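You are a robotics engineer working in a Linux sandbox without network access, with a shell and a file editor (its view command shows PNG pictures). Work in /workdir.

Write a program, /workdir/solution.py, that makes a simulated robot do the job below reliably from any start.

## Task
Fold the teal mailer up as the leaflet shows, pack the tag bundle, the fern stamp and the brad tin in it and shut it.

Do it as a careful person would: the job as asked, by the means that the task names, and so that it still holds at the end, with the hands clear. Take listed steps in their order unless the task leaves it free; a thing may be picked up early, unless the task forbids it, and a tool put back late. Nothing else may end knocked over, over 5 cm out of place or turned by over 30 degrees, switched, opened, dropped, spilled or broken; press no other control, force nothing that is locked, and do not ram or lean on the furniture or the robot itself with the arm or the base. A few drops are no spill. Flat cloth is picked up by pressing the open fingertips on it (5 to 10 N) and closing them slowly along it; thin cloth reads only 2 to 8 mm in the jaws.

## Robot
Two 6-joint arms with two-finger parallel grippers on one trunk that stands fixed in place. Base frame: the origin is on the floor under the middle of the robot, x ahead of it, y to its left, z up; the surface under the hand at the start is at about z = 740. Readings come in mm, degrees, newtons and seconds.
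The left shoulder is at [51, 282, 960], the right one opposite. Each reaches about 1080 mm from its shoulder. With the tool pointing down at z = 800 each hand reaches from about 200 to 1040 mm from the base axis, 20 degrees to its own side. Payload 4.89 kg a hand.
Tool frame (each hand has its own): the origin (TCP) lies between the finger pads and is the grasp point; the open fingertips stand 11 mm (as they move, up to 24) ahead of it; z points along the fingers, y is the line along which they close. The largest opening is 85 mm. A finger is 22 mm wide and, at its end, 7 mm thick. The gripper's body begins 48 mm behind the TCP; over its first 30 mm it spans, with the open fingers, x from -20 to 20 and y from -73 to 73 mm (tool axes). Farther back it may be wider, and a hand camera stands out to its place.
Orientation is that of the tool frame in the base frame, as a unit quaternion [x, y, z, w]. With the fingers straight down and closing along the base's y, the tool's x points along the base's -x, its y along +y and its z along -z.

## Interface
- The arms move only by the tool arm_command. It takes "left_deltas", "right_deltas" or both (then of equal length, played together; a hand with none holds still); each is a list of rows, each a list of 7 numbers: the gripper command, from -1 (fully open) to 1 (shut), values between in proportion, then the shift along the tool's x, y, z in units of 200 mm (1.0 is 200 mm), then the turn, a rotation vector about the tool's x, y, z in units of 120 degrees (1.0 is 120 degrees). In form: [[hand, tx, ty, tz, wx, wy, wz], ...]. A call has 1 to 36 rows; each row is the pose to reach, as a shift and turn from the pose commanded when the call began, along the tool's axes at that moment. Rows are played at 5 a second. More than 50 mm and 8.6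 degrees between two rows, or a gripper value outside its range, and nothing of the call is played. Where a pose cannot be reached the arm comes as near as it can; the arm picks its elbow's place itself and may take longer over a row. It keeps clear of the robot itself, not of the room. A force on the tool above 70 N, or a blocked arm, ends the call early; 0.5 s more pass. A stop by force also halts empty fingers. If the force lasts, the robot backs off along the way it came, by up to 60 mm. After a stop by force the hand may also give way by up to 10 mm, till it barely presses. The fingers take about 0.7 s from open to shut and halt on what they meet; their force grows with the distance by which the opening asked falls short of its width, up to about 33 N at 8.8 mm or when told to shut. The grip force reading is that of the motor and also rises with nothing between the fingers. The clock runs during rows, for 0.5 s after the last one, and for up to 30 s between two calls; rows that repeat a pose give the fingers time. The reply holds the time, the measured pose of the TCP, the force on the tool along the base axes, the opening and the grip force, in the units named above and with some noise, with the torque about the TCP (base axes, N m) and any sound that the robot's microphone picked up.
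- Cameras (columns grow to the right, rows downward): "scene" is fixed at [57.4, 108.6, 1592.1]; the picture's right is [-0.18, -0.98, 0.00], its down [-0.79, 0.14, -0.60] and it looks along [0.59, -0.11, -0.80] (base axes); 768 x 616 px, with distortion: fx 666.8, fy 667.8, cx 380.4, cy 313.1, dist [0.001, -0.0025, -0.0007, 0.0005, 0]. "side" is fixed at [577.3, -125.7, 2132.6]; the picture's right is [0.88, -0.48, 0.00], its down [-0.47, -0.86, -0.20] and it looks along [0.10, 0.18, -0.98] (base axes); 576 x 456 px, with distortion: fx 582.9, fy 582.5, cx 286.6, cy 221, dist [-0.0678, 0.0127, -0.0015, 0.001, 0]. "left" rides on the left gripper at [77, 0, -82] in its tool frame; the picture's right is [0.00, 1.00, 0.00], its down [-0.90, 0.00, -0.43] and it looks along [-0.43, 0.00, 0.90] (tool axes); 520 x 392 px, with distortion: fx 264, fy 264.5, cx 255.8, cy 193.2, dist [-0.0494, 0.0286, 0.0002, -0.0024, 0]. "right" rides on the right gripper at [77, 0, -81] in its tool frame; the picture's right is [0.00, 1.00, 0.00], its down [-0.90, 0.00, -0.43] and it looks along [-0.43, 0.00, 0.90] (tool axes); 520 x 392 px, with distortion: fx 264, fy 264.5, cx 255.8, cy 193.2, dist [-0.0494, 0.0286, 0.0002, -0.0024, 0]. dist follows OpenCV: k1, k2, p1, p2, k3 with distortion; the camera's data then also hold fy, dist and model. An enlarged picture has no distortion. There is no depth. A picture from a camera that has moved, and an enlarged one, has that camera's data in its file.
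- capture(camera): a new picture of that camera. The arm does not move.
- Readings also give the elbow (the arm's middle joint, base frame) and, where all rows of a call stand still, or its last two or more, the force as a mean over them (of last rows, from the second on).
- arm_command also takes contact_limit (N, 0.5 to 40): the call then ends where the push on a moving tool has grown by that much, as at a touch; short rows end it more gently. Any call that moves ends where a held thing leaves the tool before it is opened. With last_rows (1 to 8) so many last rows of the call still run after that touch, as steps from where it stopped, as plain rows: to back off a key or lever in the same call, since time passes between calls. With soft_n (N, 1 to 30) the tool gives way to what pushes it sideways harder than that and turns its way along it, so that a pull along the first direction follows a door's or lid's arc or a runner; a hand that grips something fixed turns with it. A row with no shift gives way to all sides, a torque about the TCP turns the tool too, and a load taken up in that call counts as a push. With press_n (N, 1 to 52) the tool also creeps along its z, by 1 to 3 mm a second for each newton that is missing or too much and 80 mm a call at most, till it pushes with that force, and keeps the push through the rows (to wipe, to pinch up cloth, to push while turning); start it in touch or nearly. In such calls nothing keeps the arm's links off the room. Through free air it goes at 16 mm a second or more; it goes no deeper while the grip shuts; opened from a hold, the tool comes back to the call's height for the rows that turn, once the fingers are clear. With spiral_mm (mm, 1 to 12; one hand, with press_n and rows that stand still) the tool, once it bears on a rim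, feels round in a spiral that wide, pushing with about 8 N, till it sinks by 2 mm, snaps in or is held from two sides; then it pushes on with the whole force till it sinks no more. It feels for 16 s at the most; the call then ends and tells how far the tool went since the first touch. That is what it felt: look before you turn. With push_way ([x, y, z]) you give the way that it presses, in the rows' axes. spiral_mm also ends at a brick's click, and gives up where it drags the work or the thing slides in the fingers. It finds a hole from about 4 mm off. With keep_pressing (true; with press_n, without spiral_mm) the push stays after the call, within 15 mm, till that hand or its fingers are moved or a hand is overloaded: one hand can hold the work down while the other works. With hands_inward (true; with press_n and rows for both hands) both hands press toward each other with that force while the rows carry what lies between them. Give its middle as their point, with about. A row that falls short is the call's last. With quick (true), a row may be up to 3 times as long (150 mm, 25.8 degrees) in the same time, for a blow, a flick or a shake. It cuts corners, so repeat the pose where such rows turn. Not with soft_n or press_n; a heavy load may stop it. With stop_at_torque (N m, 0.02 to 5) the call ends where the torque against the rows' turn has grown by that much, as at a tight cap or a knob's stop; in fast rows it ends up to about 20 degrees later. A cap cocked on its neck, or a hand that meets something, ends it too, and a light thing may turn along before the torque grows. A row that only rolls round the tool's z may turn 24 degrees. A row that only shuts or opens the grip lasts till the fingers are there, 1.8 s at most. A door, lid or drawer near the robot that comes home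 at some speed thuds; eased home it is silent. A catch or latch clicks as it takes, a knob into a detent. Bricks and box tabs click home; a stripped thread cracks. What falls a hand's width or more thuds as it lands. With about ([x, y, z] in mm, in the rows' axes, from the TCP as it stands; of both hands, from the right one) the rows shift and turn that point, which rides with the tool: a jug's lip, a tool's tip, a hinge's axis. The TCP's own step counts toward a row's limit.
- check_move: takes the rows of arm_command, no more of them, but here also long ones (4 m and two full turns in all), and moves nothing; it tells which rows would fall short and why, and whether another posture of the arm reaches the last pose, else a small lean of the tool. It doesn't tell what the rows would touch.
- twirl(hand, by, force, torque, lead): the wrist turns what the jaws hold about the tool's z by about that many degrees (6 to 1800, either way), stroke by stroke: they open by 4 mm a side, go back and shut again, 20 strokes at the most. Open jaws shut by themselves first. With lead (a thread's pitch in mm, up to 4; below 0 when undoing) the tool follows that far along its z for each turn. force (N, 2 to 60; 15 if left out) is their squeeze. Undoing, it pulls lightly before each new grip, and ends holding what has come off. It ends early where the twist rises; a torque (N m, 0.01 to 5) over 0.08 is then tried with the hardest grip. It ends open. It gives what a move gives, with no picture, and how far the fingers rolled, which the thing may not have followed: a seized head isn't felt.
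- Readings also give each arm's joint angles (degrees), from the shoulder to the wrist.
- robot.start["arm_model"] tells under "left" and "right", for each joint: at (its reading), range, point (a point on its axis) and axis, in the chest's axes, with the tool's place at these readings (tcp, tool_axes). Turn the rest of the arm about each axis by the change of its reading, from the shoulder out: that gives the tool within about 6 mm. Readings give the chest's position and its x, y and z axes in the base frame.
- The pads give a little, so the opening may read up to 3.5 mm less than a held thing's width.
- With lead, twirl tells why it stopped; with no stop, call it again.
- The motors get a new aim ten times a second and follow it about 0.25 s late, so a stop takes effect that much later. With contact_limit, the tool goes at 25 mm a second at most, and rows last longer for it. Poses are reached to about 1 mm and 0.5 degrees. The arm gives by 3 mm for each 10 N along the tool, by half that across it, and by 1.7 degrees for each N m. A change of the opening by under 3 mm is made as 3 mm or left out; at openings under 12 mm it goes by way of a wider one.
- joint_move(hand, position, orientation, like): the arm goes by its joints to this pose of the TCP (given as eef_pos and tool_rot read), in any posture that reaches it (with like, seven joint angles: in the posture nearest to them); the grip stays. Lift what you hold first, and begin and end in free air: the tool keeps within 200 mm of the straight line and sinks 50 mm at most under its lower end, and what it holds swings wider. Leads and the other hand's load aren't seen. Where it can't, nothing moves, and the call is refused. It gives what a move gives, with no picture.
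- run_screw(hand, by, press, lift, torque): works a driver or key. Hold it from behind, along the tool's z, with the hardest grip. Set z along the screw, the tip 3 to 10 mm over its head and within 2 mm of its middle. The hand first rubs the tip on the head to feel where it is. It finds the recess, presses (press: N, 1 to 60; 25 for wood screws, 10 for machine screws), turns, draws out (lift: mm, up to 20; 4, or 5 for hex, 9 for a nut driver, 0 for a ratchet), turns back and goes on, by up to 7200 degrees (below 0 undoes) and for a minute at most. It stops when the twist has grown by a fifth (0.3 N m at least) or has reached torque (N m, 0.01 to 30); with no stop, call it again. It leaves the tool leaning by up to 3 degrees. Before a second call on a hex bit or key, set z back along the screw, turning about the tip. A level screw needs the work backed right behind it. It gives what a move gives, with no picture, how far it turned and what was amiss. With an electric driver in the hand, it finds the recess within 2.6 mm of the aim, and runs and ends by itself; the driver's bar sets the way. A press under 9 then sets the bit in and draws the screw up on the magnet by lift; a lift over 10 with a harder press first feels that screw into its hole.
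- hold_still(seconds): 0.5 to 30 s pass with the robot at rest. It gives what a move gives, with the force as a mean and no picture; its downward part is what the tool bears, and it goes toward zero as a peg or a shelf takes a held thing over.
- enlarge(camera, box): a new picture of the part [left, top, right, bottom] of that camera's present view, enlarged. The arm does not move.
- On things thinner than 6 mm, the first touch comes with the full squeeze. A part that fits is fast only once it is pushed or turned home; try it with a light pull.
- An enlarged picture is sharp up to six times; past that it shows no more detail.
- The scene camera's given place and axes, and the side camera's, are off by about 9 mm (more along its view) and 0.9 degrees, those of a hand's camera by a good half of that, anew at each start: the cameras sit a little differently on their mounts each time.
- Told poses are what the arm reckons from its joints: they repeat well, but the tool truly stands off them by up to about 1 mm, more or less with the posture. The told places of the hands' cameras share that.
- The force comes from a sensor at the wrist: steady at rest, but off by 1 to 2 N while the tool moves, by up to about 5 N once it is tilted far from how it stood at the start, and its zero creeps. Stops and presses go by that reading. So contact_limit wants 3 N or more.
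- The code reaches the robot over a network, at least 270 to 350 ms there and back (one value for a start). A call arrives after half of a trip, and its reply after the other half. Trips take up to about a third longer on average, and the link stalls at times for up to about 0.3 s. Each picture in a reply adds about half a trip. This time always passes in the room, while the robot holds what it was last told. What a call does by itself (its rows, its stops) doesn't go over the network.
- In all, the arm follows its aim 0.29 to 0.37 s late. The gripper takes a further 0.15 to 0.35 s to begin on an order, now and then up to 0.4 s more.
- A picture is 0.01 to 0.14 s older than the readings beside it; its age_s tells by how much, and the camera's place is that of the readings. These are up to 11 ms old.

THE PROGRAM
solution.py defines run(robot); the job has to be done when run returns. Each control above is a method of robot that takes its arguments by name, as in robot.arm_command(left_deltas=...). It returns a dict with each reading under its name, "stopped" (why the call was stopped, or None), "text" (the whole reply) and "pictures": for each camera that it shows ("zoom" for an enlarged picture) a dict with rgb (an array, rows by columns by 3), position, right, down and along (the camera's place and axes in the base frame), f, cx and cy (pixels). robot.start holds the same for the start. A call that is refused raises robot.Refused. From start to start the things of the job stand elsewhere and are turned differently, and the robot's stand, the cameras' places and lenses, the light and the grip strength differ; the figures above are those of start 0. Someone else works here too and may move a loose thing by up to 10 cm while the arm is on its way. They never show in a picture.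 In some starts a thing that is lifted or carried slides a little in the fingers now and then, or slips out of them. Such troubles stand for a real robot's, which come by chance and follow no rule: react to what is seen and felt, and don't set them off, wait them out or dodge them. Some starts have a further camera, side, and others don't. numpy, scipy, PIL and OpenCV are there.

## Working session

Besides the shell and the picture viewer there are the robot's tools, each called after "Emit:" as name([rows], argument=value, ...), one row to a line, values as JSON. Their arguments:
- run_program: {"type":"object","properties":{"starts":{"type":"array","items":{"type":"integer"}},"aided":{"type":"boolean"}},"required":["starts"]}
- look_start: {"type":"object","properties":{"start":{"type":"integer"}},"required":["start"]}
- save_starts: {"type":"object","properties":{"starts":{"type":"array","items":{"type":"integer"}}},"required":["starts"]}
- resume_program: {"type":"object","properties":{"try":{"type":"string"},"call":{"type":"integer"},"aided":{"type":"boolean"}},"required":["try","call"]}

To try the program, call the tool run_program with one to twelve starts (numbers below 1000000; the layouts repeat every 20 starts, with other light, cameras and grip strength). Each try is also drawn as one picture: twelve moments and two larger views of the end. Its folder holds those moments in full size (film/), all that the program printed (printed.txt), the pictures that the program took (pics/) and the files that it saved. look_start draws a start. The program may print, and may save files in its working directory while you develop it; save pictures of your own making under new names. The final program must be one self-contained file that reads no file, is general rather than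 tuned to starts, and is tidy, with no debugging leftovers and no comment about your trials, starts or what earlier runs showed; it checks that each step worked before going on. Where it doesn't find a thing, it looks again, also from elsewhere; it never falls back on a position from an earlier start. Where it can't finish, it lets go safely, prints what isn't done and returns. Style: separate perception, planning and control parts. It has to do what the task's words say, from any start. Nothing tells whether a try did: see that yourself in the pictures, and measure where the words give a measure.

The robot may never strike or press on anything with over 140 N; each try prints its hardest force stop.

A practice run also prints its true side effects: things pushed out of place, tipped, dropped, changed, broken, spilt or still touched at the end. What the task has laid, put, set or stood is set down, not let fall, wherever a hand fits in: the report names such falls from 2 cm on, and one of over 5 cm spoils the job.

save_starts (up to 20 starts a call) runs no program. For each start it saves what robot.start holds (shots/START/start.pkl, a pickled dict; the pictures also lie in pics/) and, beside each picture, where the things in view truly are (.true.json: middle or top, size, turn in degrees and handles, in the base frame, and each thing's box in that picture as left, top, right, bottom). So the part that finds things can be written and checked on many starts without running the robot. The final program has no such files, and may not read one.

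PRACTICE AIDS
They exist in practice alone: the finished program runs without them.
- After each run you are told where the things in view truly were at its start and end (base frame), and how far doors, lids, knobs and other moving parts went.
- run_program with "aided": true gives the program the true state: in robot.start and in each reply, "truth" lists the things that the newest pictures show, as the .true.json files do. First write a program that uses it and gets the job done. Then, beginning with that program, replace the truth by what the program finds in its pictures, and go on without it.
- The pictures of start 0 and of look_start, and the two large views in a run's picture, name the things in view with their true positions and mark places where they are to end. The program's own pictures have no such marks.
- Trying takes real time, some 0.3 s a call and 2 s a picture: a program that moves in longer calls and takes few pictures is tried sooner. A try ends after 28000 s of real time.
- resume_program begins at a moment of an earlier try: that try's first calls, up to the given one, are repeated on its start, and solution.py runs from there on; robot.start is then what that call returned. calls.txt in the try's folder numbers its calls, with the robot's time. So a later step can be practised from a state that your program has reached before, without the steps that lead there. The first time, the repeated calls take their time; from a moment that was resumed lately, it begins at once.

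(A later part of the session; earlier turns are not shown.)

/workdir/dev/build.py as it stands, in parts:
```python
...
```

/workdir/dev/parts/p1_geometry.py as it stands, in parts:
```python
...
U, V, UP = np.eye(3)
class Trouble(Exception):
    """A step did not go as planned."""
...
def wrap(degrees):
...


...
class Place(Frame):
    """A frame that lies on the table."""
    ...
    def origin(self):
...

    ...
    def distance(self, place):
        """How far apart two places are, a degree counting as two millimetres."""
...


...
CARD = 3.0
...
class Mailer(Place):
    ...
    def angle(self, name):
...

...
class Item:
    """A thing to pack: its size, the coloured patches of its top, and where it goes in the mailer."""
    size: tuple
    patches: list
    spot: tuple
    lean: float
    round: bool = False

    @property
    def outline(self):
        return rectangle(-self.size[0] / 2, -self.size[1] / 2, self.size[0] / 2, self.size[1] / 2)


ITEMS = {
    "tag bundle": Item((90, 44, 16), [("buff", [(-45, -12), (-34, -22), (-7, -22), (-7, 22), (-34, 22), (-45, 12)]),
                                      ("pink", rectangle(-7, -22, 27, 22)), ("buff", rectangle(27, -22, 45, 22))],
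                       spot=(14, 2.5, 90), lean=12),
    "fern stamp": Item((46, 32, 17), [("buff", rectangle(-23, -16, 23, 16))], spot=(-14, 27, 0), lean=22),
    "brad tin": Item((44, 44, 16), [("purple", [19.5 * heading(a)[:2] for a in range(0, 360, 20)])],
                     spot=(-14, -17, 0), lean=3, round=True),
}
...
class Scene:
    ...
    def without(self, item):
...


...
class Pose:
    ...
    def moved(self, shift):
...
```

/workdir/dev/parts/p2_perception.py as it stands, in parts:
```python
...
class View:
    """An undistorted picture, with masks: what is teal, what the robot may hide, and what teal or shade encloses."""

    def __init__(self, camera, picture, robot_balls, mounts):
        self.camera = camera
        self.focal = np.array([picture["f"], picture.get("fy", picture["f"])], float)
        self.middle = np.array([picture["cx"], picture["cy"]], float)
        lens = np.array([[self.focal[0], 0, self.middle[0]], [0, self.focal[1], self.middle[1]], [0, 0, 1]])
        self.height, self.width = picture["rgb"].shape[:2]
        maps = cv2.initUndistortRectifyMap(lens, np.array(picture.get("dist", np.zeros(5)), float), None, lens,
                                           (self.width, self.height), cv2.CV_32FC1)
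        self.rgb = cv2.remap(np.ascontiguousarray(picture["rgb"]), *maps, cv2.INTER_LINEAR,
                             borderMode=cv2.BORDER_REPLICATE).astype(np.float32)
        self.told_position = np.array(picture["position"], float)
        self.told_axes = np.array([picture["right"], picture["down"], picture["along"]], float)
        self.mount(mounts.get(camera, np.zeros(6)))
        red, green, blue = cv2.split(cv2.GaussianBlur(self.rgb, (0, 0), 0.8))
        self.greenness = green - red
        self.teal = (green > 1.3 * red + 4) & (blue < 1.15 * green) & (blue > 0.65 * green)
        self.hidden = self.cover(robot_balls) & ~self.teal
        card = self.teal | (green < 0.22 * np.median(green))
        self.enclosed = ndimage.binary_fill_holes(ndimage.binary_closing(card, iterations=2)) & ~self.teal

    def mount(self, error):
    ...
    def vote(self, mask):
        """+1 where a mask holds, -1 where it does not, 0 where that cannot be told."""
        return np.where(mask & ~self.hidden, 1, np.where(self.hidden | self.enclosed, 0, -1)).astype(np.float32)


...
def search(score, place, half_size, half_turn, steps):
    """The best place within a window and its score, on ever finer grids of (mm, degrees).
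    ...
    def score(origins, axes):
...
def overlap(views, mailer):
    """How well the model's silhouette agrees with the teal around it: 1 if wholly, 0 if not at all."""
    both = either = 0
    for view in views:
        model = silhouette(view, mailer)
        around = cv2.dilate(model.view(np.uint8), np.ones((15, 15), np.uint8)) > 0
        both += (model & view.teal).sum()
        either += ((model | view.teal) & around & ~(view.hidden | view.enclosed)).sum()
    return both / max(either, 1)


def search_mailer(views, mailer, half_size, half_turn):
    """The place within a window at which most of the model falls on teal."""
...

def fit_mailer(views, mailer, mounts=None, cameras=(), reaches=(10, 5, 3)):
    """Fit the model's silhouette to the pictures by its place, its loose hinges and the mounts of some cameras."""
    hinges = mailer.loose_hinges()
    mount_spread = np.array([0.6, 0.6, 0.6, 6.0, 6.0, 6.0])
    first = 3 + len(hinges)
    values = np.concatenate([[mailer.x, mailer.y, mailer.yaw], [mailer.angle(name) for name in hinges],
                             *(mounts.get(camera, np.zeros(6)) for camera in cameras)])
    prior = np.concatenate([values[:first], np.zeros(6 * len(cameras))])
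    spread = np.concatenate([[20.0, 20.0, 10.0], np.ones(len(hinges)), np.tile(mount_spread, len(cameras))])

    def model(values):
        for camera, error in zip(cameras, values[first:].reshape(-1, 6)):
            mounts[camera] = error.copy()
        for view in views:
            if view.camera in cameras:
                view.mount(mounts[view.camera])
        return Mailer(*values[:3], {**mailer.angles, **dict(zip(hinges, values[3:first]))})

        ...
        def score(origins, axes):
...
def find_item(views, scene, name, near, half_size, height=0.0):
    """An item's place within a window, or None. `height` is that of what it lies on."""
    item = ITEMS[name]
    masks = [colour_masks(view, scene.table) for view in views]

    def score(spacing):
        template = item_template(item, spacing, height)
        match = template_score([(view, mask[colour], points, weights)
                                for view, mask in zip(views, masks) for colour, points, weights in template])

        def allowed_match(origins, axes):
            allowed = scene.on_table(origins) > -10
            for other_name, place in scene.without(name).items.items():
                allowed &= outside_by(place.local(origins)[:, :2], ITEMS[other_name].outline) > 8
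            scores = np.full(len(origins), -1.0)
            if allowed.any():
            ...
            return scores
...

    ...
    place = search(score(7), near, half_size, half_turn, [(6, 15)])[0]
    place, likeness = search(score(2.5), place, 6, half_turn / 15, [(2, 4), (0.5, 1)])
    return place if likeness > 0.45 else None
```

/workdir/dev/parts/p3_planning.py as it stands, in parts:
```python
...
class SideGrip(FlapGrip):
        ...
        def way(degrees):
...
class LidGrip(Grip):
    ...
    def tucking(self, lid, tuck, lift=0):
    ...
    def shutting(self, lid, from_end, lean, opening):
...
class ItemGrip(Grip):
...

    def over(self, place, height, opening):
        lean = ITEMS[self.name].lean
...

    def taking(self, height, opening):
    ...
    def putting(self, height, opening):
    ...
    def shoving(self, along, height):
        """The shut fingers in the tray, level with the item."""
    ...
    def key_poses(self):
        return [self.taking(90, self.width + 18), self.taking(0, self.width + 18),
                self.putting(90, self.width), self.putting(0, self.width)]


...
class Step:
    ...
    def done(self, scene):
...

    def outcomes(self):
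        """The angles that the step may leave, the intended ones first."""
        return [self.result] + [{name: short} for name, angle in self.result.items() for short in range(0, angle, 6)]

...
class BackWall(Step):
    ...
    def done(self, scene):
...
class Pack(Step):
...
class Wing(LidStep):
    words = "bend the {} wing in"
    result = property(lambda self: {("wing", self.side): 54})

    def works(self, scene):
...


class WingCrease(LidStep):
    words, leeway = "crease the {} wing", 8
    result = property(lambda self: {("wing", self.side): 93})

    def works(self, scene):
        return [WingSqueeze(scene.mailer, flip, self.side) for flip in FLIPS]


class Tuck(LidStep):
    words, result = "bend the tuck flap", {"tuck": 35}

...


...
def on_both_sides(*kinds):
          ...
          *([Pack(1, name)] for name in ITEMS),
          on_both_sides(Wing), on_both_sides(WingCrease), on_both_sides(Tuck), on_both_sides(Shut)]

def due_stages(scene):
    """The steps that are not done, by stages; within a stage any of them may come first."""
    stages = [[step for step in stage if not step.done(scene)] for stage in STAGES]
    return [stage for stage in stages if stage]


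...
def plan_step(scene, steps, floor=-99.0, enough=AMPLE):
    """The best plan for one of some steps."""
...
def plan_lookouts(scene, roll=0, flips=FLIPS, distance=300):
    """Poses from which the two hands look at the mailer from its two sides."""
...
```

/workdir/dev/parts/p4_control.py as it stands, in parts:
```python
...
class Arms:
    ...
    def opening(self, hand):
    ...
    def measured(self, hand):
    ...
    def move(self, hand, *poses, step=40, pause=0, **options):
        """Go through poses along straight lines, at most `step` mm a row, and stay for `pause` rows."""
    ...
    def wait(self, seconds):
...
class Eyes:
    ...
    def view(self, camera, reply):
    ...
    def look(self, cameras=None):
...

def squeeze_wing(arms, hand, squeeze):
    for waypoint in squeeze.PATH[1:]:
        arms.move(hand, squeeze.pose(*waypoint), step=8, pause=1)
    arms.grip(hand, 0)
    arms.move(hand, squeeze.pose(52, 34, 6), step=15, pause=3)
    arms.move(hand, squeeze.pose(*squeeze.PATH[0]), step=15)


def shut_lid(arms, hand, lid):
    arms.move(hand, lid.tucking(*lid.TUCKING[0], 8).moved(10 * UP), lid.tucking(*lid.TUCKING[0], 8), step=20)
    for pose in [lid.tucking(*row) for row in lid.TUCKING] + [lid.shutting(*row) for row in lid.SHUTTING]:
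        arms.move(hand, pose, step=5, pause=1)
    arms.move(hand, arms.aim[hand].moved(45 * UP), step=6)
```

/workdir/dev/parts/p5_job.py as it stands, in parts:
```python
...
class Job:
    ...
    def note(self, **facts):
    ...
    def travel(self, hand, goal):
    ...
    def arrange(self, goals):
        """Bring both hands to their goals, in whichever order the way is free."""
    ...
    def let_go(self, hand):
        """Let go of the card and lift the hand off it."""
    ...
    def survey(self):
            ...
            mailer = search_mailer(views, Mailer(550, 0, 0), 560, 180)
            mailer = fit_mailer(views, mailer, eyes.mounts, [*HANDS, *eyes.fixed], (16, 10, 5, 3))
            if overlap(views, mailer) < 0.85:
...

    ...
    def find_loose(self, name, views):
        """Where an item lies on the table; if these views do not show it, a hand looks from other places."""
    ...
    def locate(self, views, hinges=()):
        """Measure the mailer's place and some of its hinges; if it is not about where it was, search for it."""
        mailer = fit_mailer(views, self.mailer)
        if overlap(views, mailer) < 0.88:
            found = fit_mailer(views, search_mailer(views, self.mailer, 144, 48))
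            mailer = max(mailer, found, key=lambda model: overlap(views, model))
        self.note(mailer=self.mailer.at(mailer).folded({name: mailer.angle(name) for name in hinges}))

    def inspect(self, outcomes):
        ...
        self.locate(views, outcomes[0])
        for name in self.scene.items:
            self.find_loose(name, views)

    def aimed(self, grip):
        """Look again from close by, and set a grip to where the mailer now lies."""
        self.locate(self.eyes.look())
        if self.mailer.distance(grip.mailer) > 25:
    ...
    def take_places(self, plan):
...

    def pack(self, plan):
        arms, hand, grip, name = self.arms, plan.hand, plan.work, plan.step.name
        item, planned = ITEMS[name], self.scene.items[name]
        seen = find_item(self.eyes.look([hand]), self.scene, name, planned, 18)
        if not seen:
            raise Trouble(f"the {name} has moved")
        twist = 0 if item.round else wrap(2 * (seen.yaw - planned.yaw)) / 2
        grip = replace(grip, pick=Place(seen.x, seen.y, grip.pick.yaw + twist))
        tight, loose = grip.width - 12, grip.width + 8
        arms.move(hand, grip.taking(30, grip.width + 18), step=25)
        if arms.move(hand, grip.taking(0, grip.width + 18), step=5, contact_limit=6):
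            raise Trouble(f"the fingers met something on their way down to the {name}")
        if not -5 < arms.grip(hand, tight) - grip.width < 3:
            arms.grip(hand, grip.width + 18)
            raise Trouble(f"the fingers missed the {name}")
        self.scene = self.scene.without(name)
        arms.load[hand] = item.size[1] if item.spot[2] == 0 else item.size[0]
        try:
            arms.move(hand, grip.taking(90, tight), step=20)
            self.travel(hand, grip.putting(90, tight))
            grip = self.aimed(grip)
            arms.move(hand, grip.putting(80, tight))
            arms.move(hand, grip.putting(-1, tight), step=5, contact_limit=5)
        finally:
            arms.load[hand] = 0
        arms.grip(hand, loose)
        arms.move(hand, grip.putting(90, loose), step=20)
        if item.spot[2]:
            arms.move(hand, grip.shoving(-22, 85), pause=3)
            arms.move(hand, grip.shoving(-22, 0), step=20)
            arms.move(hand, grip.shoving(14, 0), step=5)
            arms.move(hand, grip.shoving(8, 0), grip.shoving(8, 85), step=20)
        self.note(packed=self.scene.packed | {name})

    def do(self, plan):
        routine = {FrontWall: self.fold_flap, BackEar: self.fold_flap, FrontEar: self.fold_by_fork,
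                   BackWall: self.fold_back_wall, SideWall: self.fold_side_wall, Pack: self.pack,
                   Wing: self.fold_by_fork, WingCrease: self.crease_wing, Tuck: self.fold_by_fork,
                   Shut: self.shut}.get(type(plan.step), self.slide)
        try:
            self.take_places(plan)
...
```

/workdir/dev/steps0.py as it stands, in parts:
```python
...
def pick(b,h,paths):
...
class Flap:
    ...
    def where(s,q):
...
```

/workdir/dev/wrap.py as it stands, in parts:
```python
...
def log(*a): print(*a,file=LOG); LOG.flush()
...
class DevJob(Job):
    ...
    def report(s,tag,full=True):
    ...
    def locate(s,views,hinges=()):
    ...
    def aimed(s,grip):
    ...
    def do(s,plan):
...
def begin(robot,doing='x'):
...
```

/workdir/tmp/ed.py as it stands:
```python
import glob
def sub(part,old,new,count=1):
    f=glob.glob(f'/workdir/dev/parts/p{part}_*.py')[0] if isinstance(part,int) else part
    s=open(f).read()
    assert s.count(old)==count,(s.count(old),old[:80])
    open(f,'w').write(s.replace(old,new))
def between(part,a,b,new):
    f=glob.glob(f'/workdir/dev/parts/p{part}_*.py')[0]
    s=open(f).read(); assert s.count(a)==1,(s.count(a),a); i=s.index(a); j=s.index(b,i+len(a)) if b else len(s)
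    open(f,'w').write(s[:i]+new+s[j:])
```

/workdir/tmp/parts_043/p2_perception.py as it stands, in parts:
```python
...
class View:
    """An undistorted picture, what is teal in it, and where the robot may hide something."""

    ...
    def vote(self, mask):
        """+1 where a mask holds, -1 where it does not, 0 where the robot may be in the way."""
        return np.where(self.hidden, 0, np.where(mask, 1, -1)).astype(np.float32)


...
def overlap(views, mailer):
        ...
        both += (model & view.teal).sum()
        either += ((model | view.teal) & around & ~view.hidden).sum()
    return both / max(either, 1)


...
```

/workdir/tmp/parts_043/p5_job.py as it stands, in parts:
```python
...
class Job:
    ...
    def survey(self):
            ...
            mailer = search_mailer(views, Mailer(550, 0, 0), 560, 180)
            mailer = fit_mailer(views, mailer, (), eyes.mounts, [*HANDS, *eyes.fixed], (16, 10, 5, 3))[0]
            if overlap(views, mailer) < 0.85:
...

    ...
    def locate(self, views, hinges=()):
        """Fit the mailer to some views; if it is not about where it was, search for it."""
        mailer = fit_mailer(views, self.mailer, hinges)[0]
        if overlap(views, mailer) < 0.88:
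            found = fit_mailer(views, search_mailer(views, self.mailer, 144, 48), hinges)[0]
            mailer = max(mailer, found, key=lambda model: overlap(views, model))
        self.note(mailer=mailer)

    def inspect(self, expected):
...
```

View /workdir/tmp/o.png

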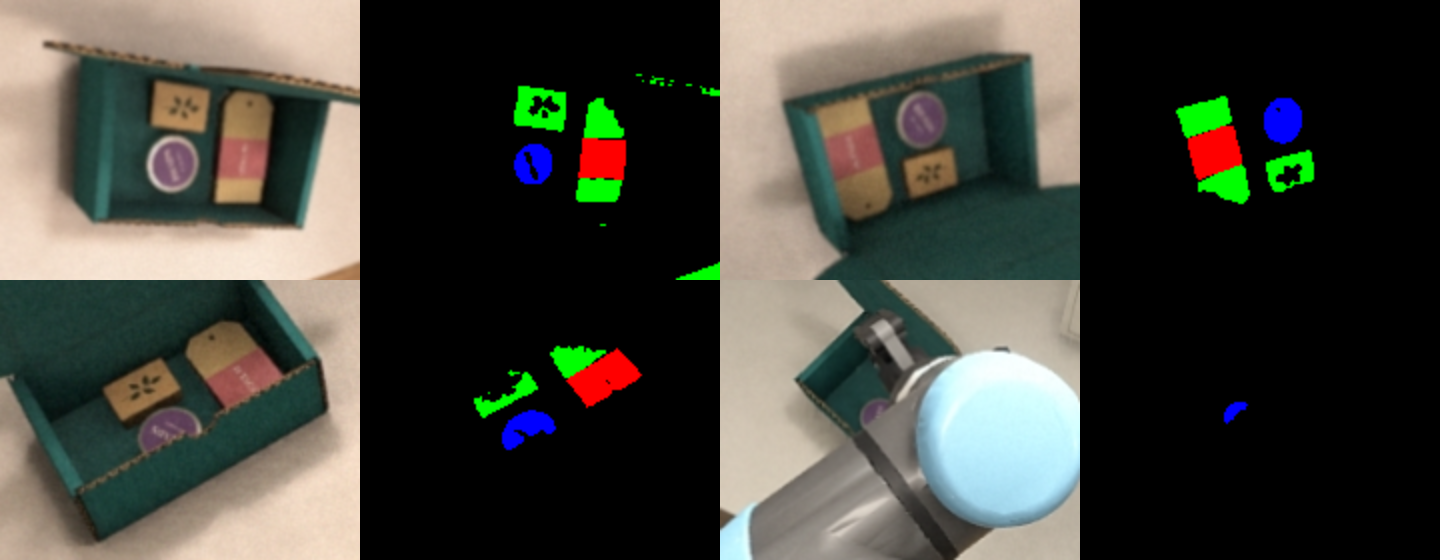

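```bash
cd /workdir; python3 - <<'E'
import sys; sys.path.insert(0,'tmp')
from ed import *
# undo the enclosed mask
sub(2,'''        card = self.teal | (green < 0.22 * np.median(green))
        self.enclosed = ndimage.binary_fill_holes(ndimage.binary_closing(card, iterations=2)) & ~self.teal
''','')
sub(2,'''    """An undistorted picture, with masks: what is teal, what the robot may hide, and what teal or shade encloses."""''','''    """An undistorted picture, what is teal in it, and where the robot may hide something."""''')
sub(2,'''0 where that cannot be told."""
        return np.where(mask & ~self.hidden, 1, np.where(self.hidden | self.enclosed, 0, -1)).astype(np.float32)
''','''0 where the robot may be in the way."""
        return np.where(self.hidden, 0, np.where(mask, 1, -1)).astype(np.float32)
''')
sub(2,"around & ~(view.hidden | view.enclosed)).sum()","around & ~view.hidden).sum()")
sub(2,'''def fit_mailer(views, mailer, mounts=None, cameras=(), reaches=(10, 5, 3)):
    """Fit the model's silhouette to the pictures by its place, its loose hinges and the mounts of some cameras."""
''','''def fit_mailer(views, mailer, unsure=(), mounts=None, cameras=(), reaches=(10, 5, 3)):
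    """Fit the model's silhouette to the pictures by its place, its loose hinges and the mounts of some cameras.

    The hinges named as `unsure` give more readily than the others.
    """
''')
sub(2,"    spread = np.concatenate([[20.0, 20.0, 10.0], np.ones(len(hinges)), np.tile(mount_spread, len(cameras))])\n",
"    spread = np.concatenate([[20.0, 20.0, 10.0], [2.5 if name in unsure else 1.0 for name in hinges],\n                             np.tile(mount_spread, len(cameras))])\n")
sub(5,"fit_mailer(views, mailer, eyes.mounts,","fit_mailer(views, mailer, (), eyes.mounts,",2)
sub(5,'''        mailer = fit_mailer(views, self.mailer)
        if overlap(views, mailer) < 0.88:
            found = fit_mailer(views, search_mailer(views, self.mailer, 144, 48))
            mailer = max(mailer, found, key=lambda model: overlap(views, model))
''','''        mailer = fit_mailer(views, self.mailer, hinges)
        if overlap(views, mailer) < 0.88:
            found = search_mailer(views, self.mailer, 144, 48)
            if found.distance(mailer) > 10 and overlap(views, found) > overlap(views, mailer):
                mailer = fit_mailer(views, found, hinges)
''')
sub(2,'''    place, likeness = search(score(2.5), place, 6, half_turn / 15, [(2, 4), (0.5, 1)])
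    return place if likeness > 0.45 else None
''','''    guesses = [place, place.place(2 * item.mark, 0, 180)] if item.mark else [place]
    place, likeness = max((search(score(2.5), guess, 6, half_turn / 15, [(2, 4), (0.5, 1)]) for guess in guesses),
                          key=lambda found: found[1])
    return place if likeness > 0.45 else None
''')
sub(1,'''    """A thing to pack: its size, the coloured patches of its top, and where it goes in the mailer."""
''','''    """A thing to pack: its size, the coloured patches of its top, and where and how the hand puts it in the mailer.

    `mark` is where along the thing its most striking patch lies.
    """
''')
sub(1,"    round: bool = False\n","    round: bool = False\n    mark: float = 0.0\n")
sub(1,"spot=(14, 2.5, 90), lean=12)","spot=(14, 2, 90), lean=12, mark=10)")
sub(1,"spot=(-14, 27, 0)","spot=(-15, 26, 0)")
sub(1,"spot=(-14, -17, 0)","spot=(-15, -20, 0)")
# wing order
sub(3,'''    def outcomes(self):
        """The angles that the step may leave''','''    def ready(self, scene):
        return True

    def outcomes(self):
        """The angles that the step may leave''')
sub(3,'''    result = property(lambda self: {("wing", self.side): 54})
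''','''    result = property(lambda self: {("wing", self.side): 52})

    def ready(self, scene):
        """A half bent wing would be in the way of the holding hand."""
        return not Wing(-self.side).done(scene) or WingCrease(-self.side).done(scene)
''')
sub(3,'''    result = property(lambda self: {("wing", self.side): 93})
''','''    result = property(lambda self: {("wing", self.side): 93})

    def ready(self, scene):
        return Wing(self.side).done(scene)
''')
sub(3,"on_both_sides(Wing), on_both_sides(WingCrease),","on_both_sides(Wing, WingCrease),")
sub(3,"if not step.done(scene)] for stage","if step.ready(scene) and not step.done(scene)] for stage")
sub(3,'''    words, result = "bend the tuck flap", {"tuck": 35}''','''    words, result = "bend the tuck flap", {"tuck": 40}''')
between(4,"def squeeze_wing(",None,'''def squeeze_wing(arms, hand, squeeze):
    """The squeeze is brief, or the wing would set too far in."""
    for waypoint in squeeze.PATH[1:-1]:
        arms.move(hand, squeeze.pose(*waypoint), step=8, pause=1)
    arms.move(hand, *[squeeze.pose(*squeeze.PATH[-1])] * 6, squeeze.pose(52, 34, 6), step=15, pause=3)
    arms.move(hand, squeeze.pose(*squeeze.PATH[0]), step=15)


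def shut_lid(arms, hand, lid):
    """Takes the lid on from where it stands."""
    now = np.array([lid.mailer.angle("lid"), lid.mailer.angle("tuck")])
    poses = [lid.shutting(*row) for row in lid.SHUTTING if row[0] > now[0] - 8]
    if now[0] < 62:
        poses[:0] = [lid.tucking(*now, 8)] + [lid.tucking(*np.maximum(row, now)) for row in lid.TUCKING]
    arms.move(hand, poses[0].moved(25 * UP), step=20)
    for pose in poses:
        arms.move(hand, pose, step=5, pause=1)
    arms.move(hand, arms.aim[hand].moved(45 * UP), step=6)


def take_item(arms, hand, grip):
    arms.move(hand, grip.taking(30, grip.wide), step=25)
    if arms.move(hand, grip.taking(0, grip.wide), step=5, contact_limit=6):
        raise Trouble(f"the fingers met something on their way down to the {grip.name}")
    if not -5 < arms.grip(hand, grip.tight) - grip.width < 3:
        arms.grip(hand, grip.wide)
        raise Trouble(f"the fingers missed the {grip.name}")


def holds_item(arms, hand, grip):
    return arms.opening(hand) > grip.width - 6


def set_down(arms, hand, goal):
    """Lower what the hand holds till it touches, and return how far above the goal that is."""
    arms.move(hand, goal.moved(-2 * UP), step=5, contact_limit=5)
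    return arms.measured(hand).position[2] - goal.position[2]


def shove_item(arms, hand, grip):
    """Push a long item to the side of the tray, which leaves the middle to the others."""
    arms.move(hand, grip.shoving(-22, 85), pause=3)
    arms.move(hand, grip.shoving(-22, 0), step=20)
    arms.move(hand, grip.shoving(8.5, 0), step=4, pause=1)
    arms.move(hand, grip.shoving(2, 0), grip.shoving(2, 85), step=20)
''')
sub(3,'''    def over(self, place, height, opening):''','''    wide = property(lambda self: self.width + 18)
    loose = property(lambda self: self.width + 5)
    tight = property(lambda self: self.width - 12)

    def over(self, place, height, opening):''')
sub(3,'''        return [self.taking(90, self.width + 18), self.taking(0, self.width + 18),
                self.putting(90, self.width), self.putting(0, self.width)]''','''        return [self.taking(90, self.wide), self.taking(0, self.wide),
                self.putting(90, self.width), self.putting(0, self.width)]''')
between(5,"    def pack(","    def do(",'''    def pack(self, plan):
        arms, hand, grip, name = self.arms, plan.hand, plan.work, plan.step.name
        item, planned = ITEMS[name], self.scene.items[name]
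        seen = find_item(self.eyes.look([hand]), self.scene, name, planned, 18)
        if not seen:
            raise Trouble(f"the {name} has moved")
        twist = 0 if item.round else wrap(2 * (seen.yaw - planned.yaw)) / 2
        grip = replace(grip, pick=Place(seen.x, seen.y, grip.pick.yaw + twist))
        take_item(arms, hand, grip)
        self.scene, arms.load[hand] = self.scene.without(name), sum(item.size[:2]) - grip.width
        try:
            arms.move(hand, grip.taking(90, grip.tight), step=20)
            self.put_in(hand, grip)
        except Trouble:
            self.put_back(hand, grip)
            raise
        finally:
            arms.load[hand] = 0
            self.note(items={**self.scene.items, name: seen})

    def put_in(self, hand, grip):
        arms = self.arms
        self.travel(hand, grip.putting(90, grip.tight))
        grip = self.aimed(grip)
        arms.move(hand, grip.putting(82, grip.tight))
        if not holds_item(arms, hand, grip):
            raise Trouble(f"the {grip.name} slipped out of the fingers")
        if set_down(arms, hand, grip.putting(0, grip.tight)) > 10:
            arms.move(hand, grip.putting(90, grip.tight), step=20)
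            raise Trouble(f"the {grip.name} met something on its way into the tray")
        arms.load[hand] = 0
        arms.grip(hand, grip.loose)
        arms.move(hand, grip.putting(90, grip.loose), step=20)
        if ITEMS[grip.name].spot[2]:
            shove_item(arms, hand, grip)

    def put_back(self, hand, grip):
        """Set an item that is still in the fingers down where it was taken from."""
        arms = self.arms
        if arms.load[hand] and holds_item(arms, hand, grip):
            self.travel(hand, grip.taking(90, grip.tight))
            set_down(arms, hand, grip.taking(0, grip.tight))
            arms.load[hand] = 0
            arms.grip(hand, grip.wide)

''')
sub(5,'''        for name in self.scene.items:
            self.find_loose(name, views)
''','''        for name in self.scene.items:
            if self.mailer.angle("back") > 80 and (place := find_item(views, self.scene, name, self.mailer, 54, CARD)):
                self.scene = replace(self.scene.without(name), packed=self.scene.packed | {name})
            else:
                self.find_loose(name, views)
''')
E
cat > dev/x2.py <<'E'
def run(robot):
    job=begin(robot); arms=job.arms
    try:
      for rnd in range(2):
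        for name in ITEMS:
            plan=plan_step(job.scene,[Pack(1,name)]); job.doing='pack '+name; log(name,plan.hand,round(plan.slack))
            if plan.slack<3: continue
            hand,grip=plan.hand,plan.work
            try:
                job.take_places(plan); planned=job.scene.items[name]
                seen=find_item(job.eyes.look([hand]),job.scene,name,planned,18); T=job.p.T[name]
                log('  seen',seen and seen.origin[:2]-T['centre'][:2],seen and round(wrap(seen.yaw-T['yaw'])),T['centre'],T['tilt'])
                if not seen: raise Trouble('moved')
                twist = 0 if ITEMS[name].round else wrap(2 * (seen.yaw - planned.yaw)) / 2
                grip = replace(grip, pick=Place(seen.x, seen.y, grip.pick.yaw + twist))
                take_item(arms,hand,grip); sc=job.scene; job.scene=sc.without(name); arms.load[hand]=60
                def rel(tag):
                    P=arms.measured(hand); T=job.p.T[name]; log('  ',tag,job.p.n,(np.array(T['centre'])-P.position)@P.axes,T['tilt'],arms.opening(hand),T['centre'][2])
                try:
                    rel('gripped'); arms.move(hand,grip.taking(90,grip.tight),step=20); rel('lifted')
                    job.travel(hand,grip.putting(90,grip.tight)); job.eyes.look([hand]); rel('over'); arms.wait(3); rel('waited')
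                    set_down(arms,hand,grip.putting(20,grip.tight)); rel('lowered'); arms.move(hand,grip.putting(90,grip.tight),step=20)
                    job.put_back(hand,grip); rel('back')
                finally: arms.load[hand]=0; job.scene=sc
            except Trouble as t:
                log('  TROUBLE',t); job.eyes.look(); log('  ',job.p.T[name])
            job.let_go(hand); job.arrange(plan_lookouts(job.scene)); v=job.eyes.look(); job.locate(v)
            for n in ITEMS: job.find_loose(n,v)
      job.report('end')
    except Exception as e: log(traceback.format_exc()[-500:])
E
python3 dev/build.py save extra=x2.py
```

```text
(no output)
```

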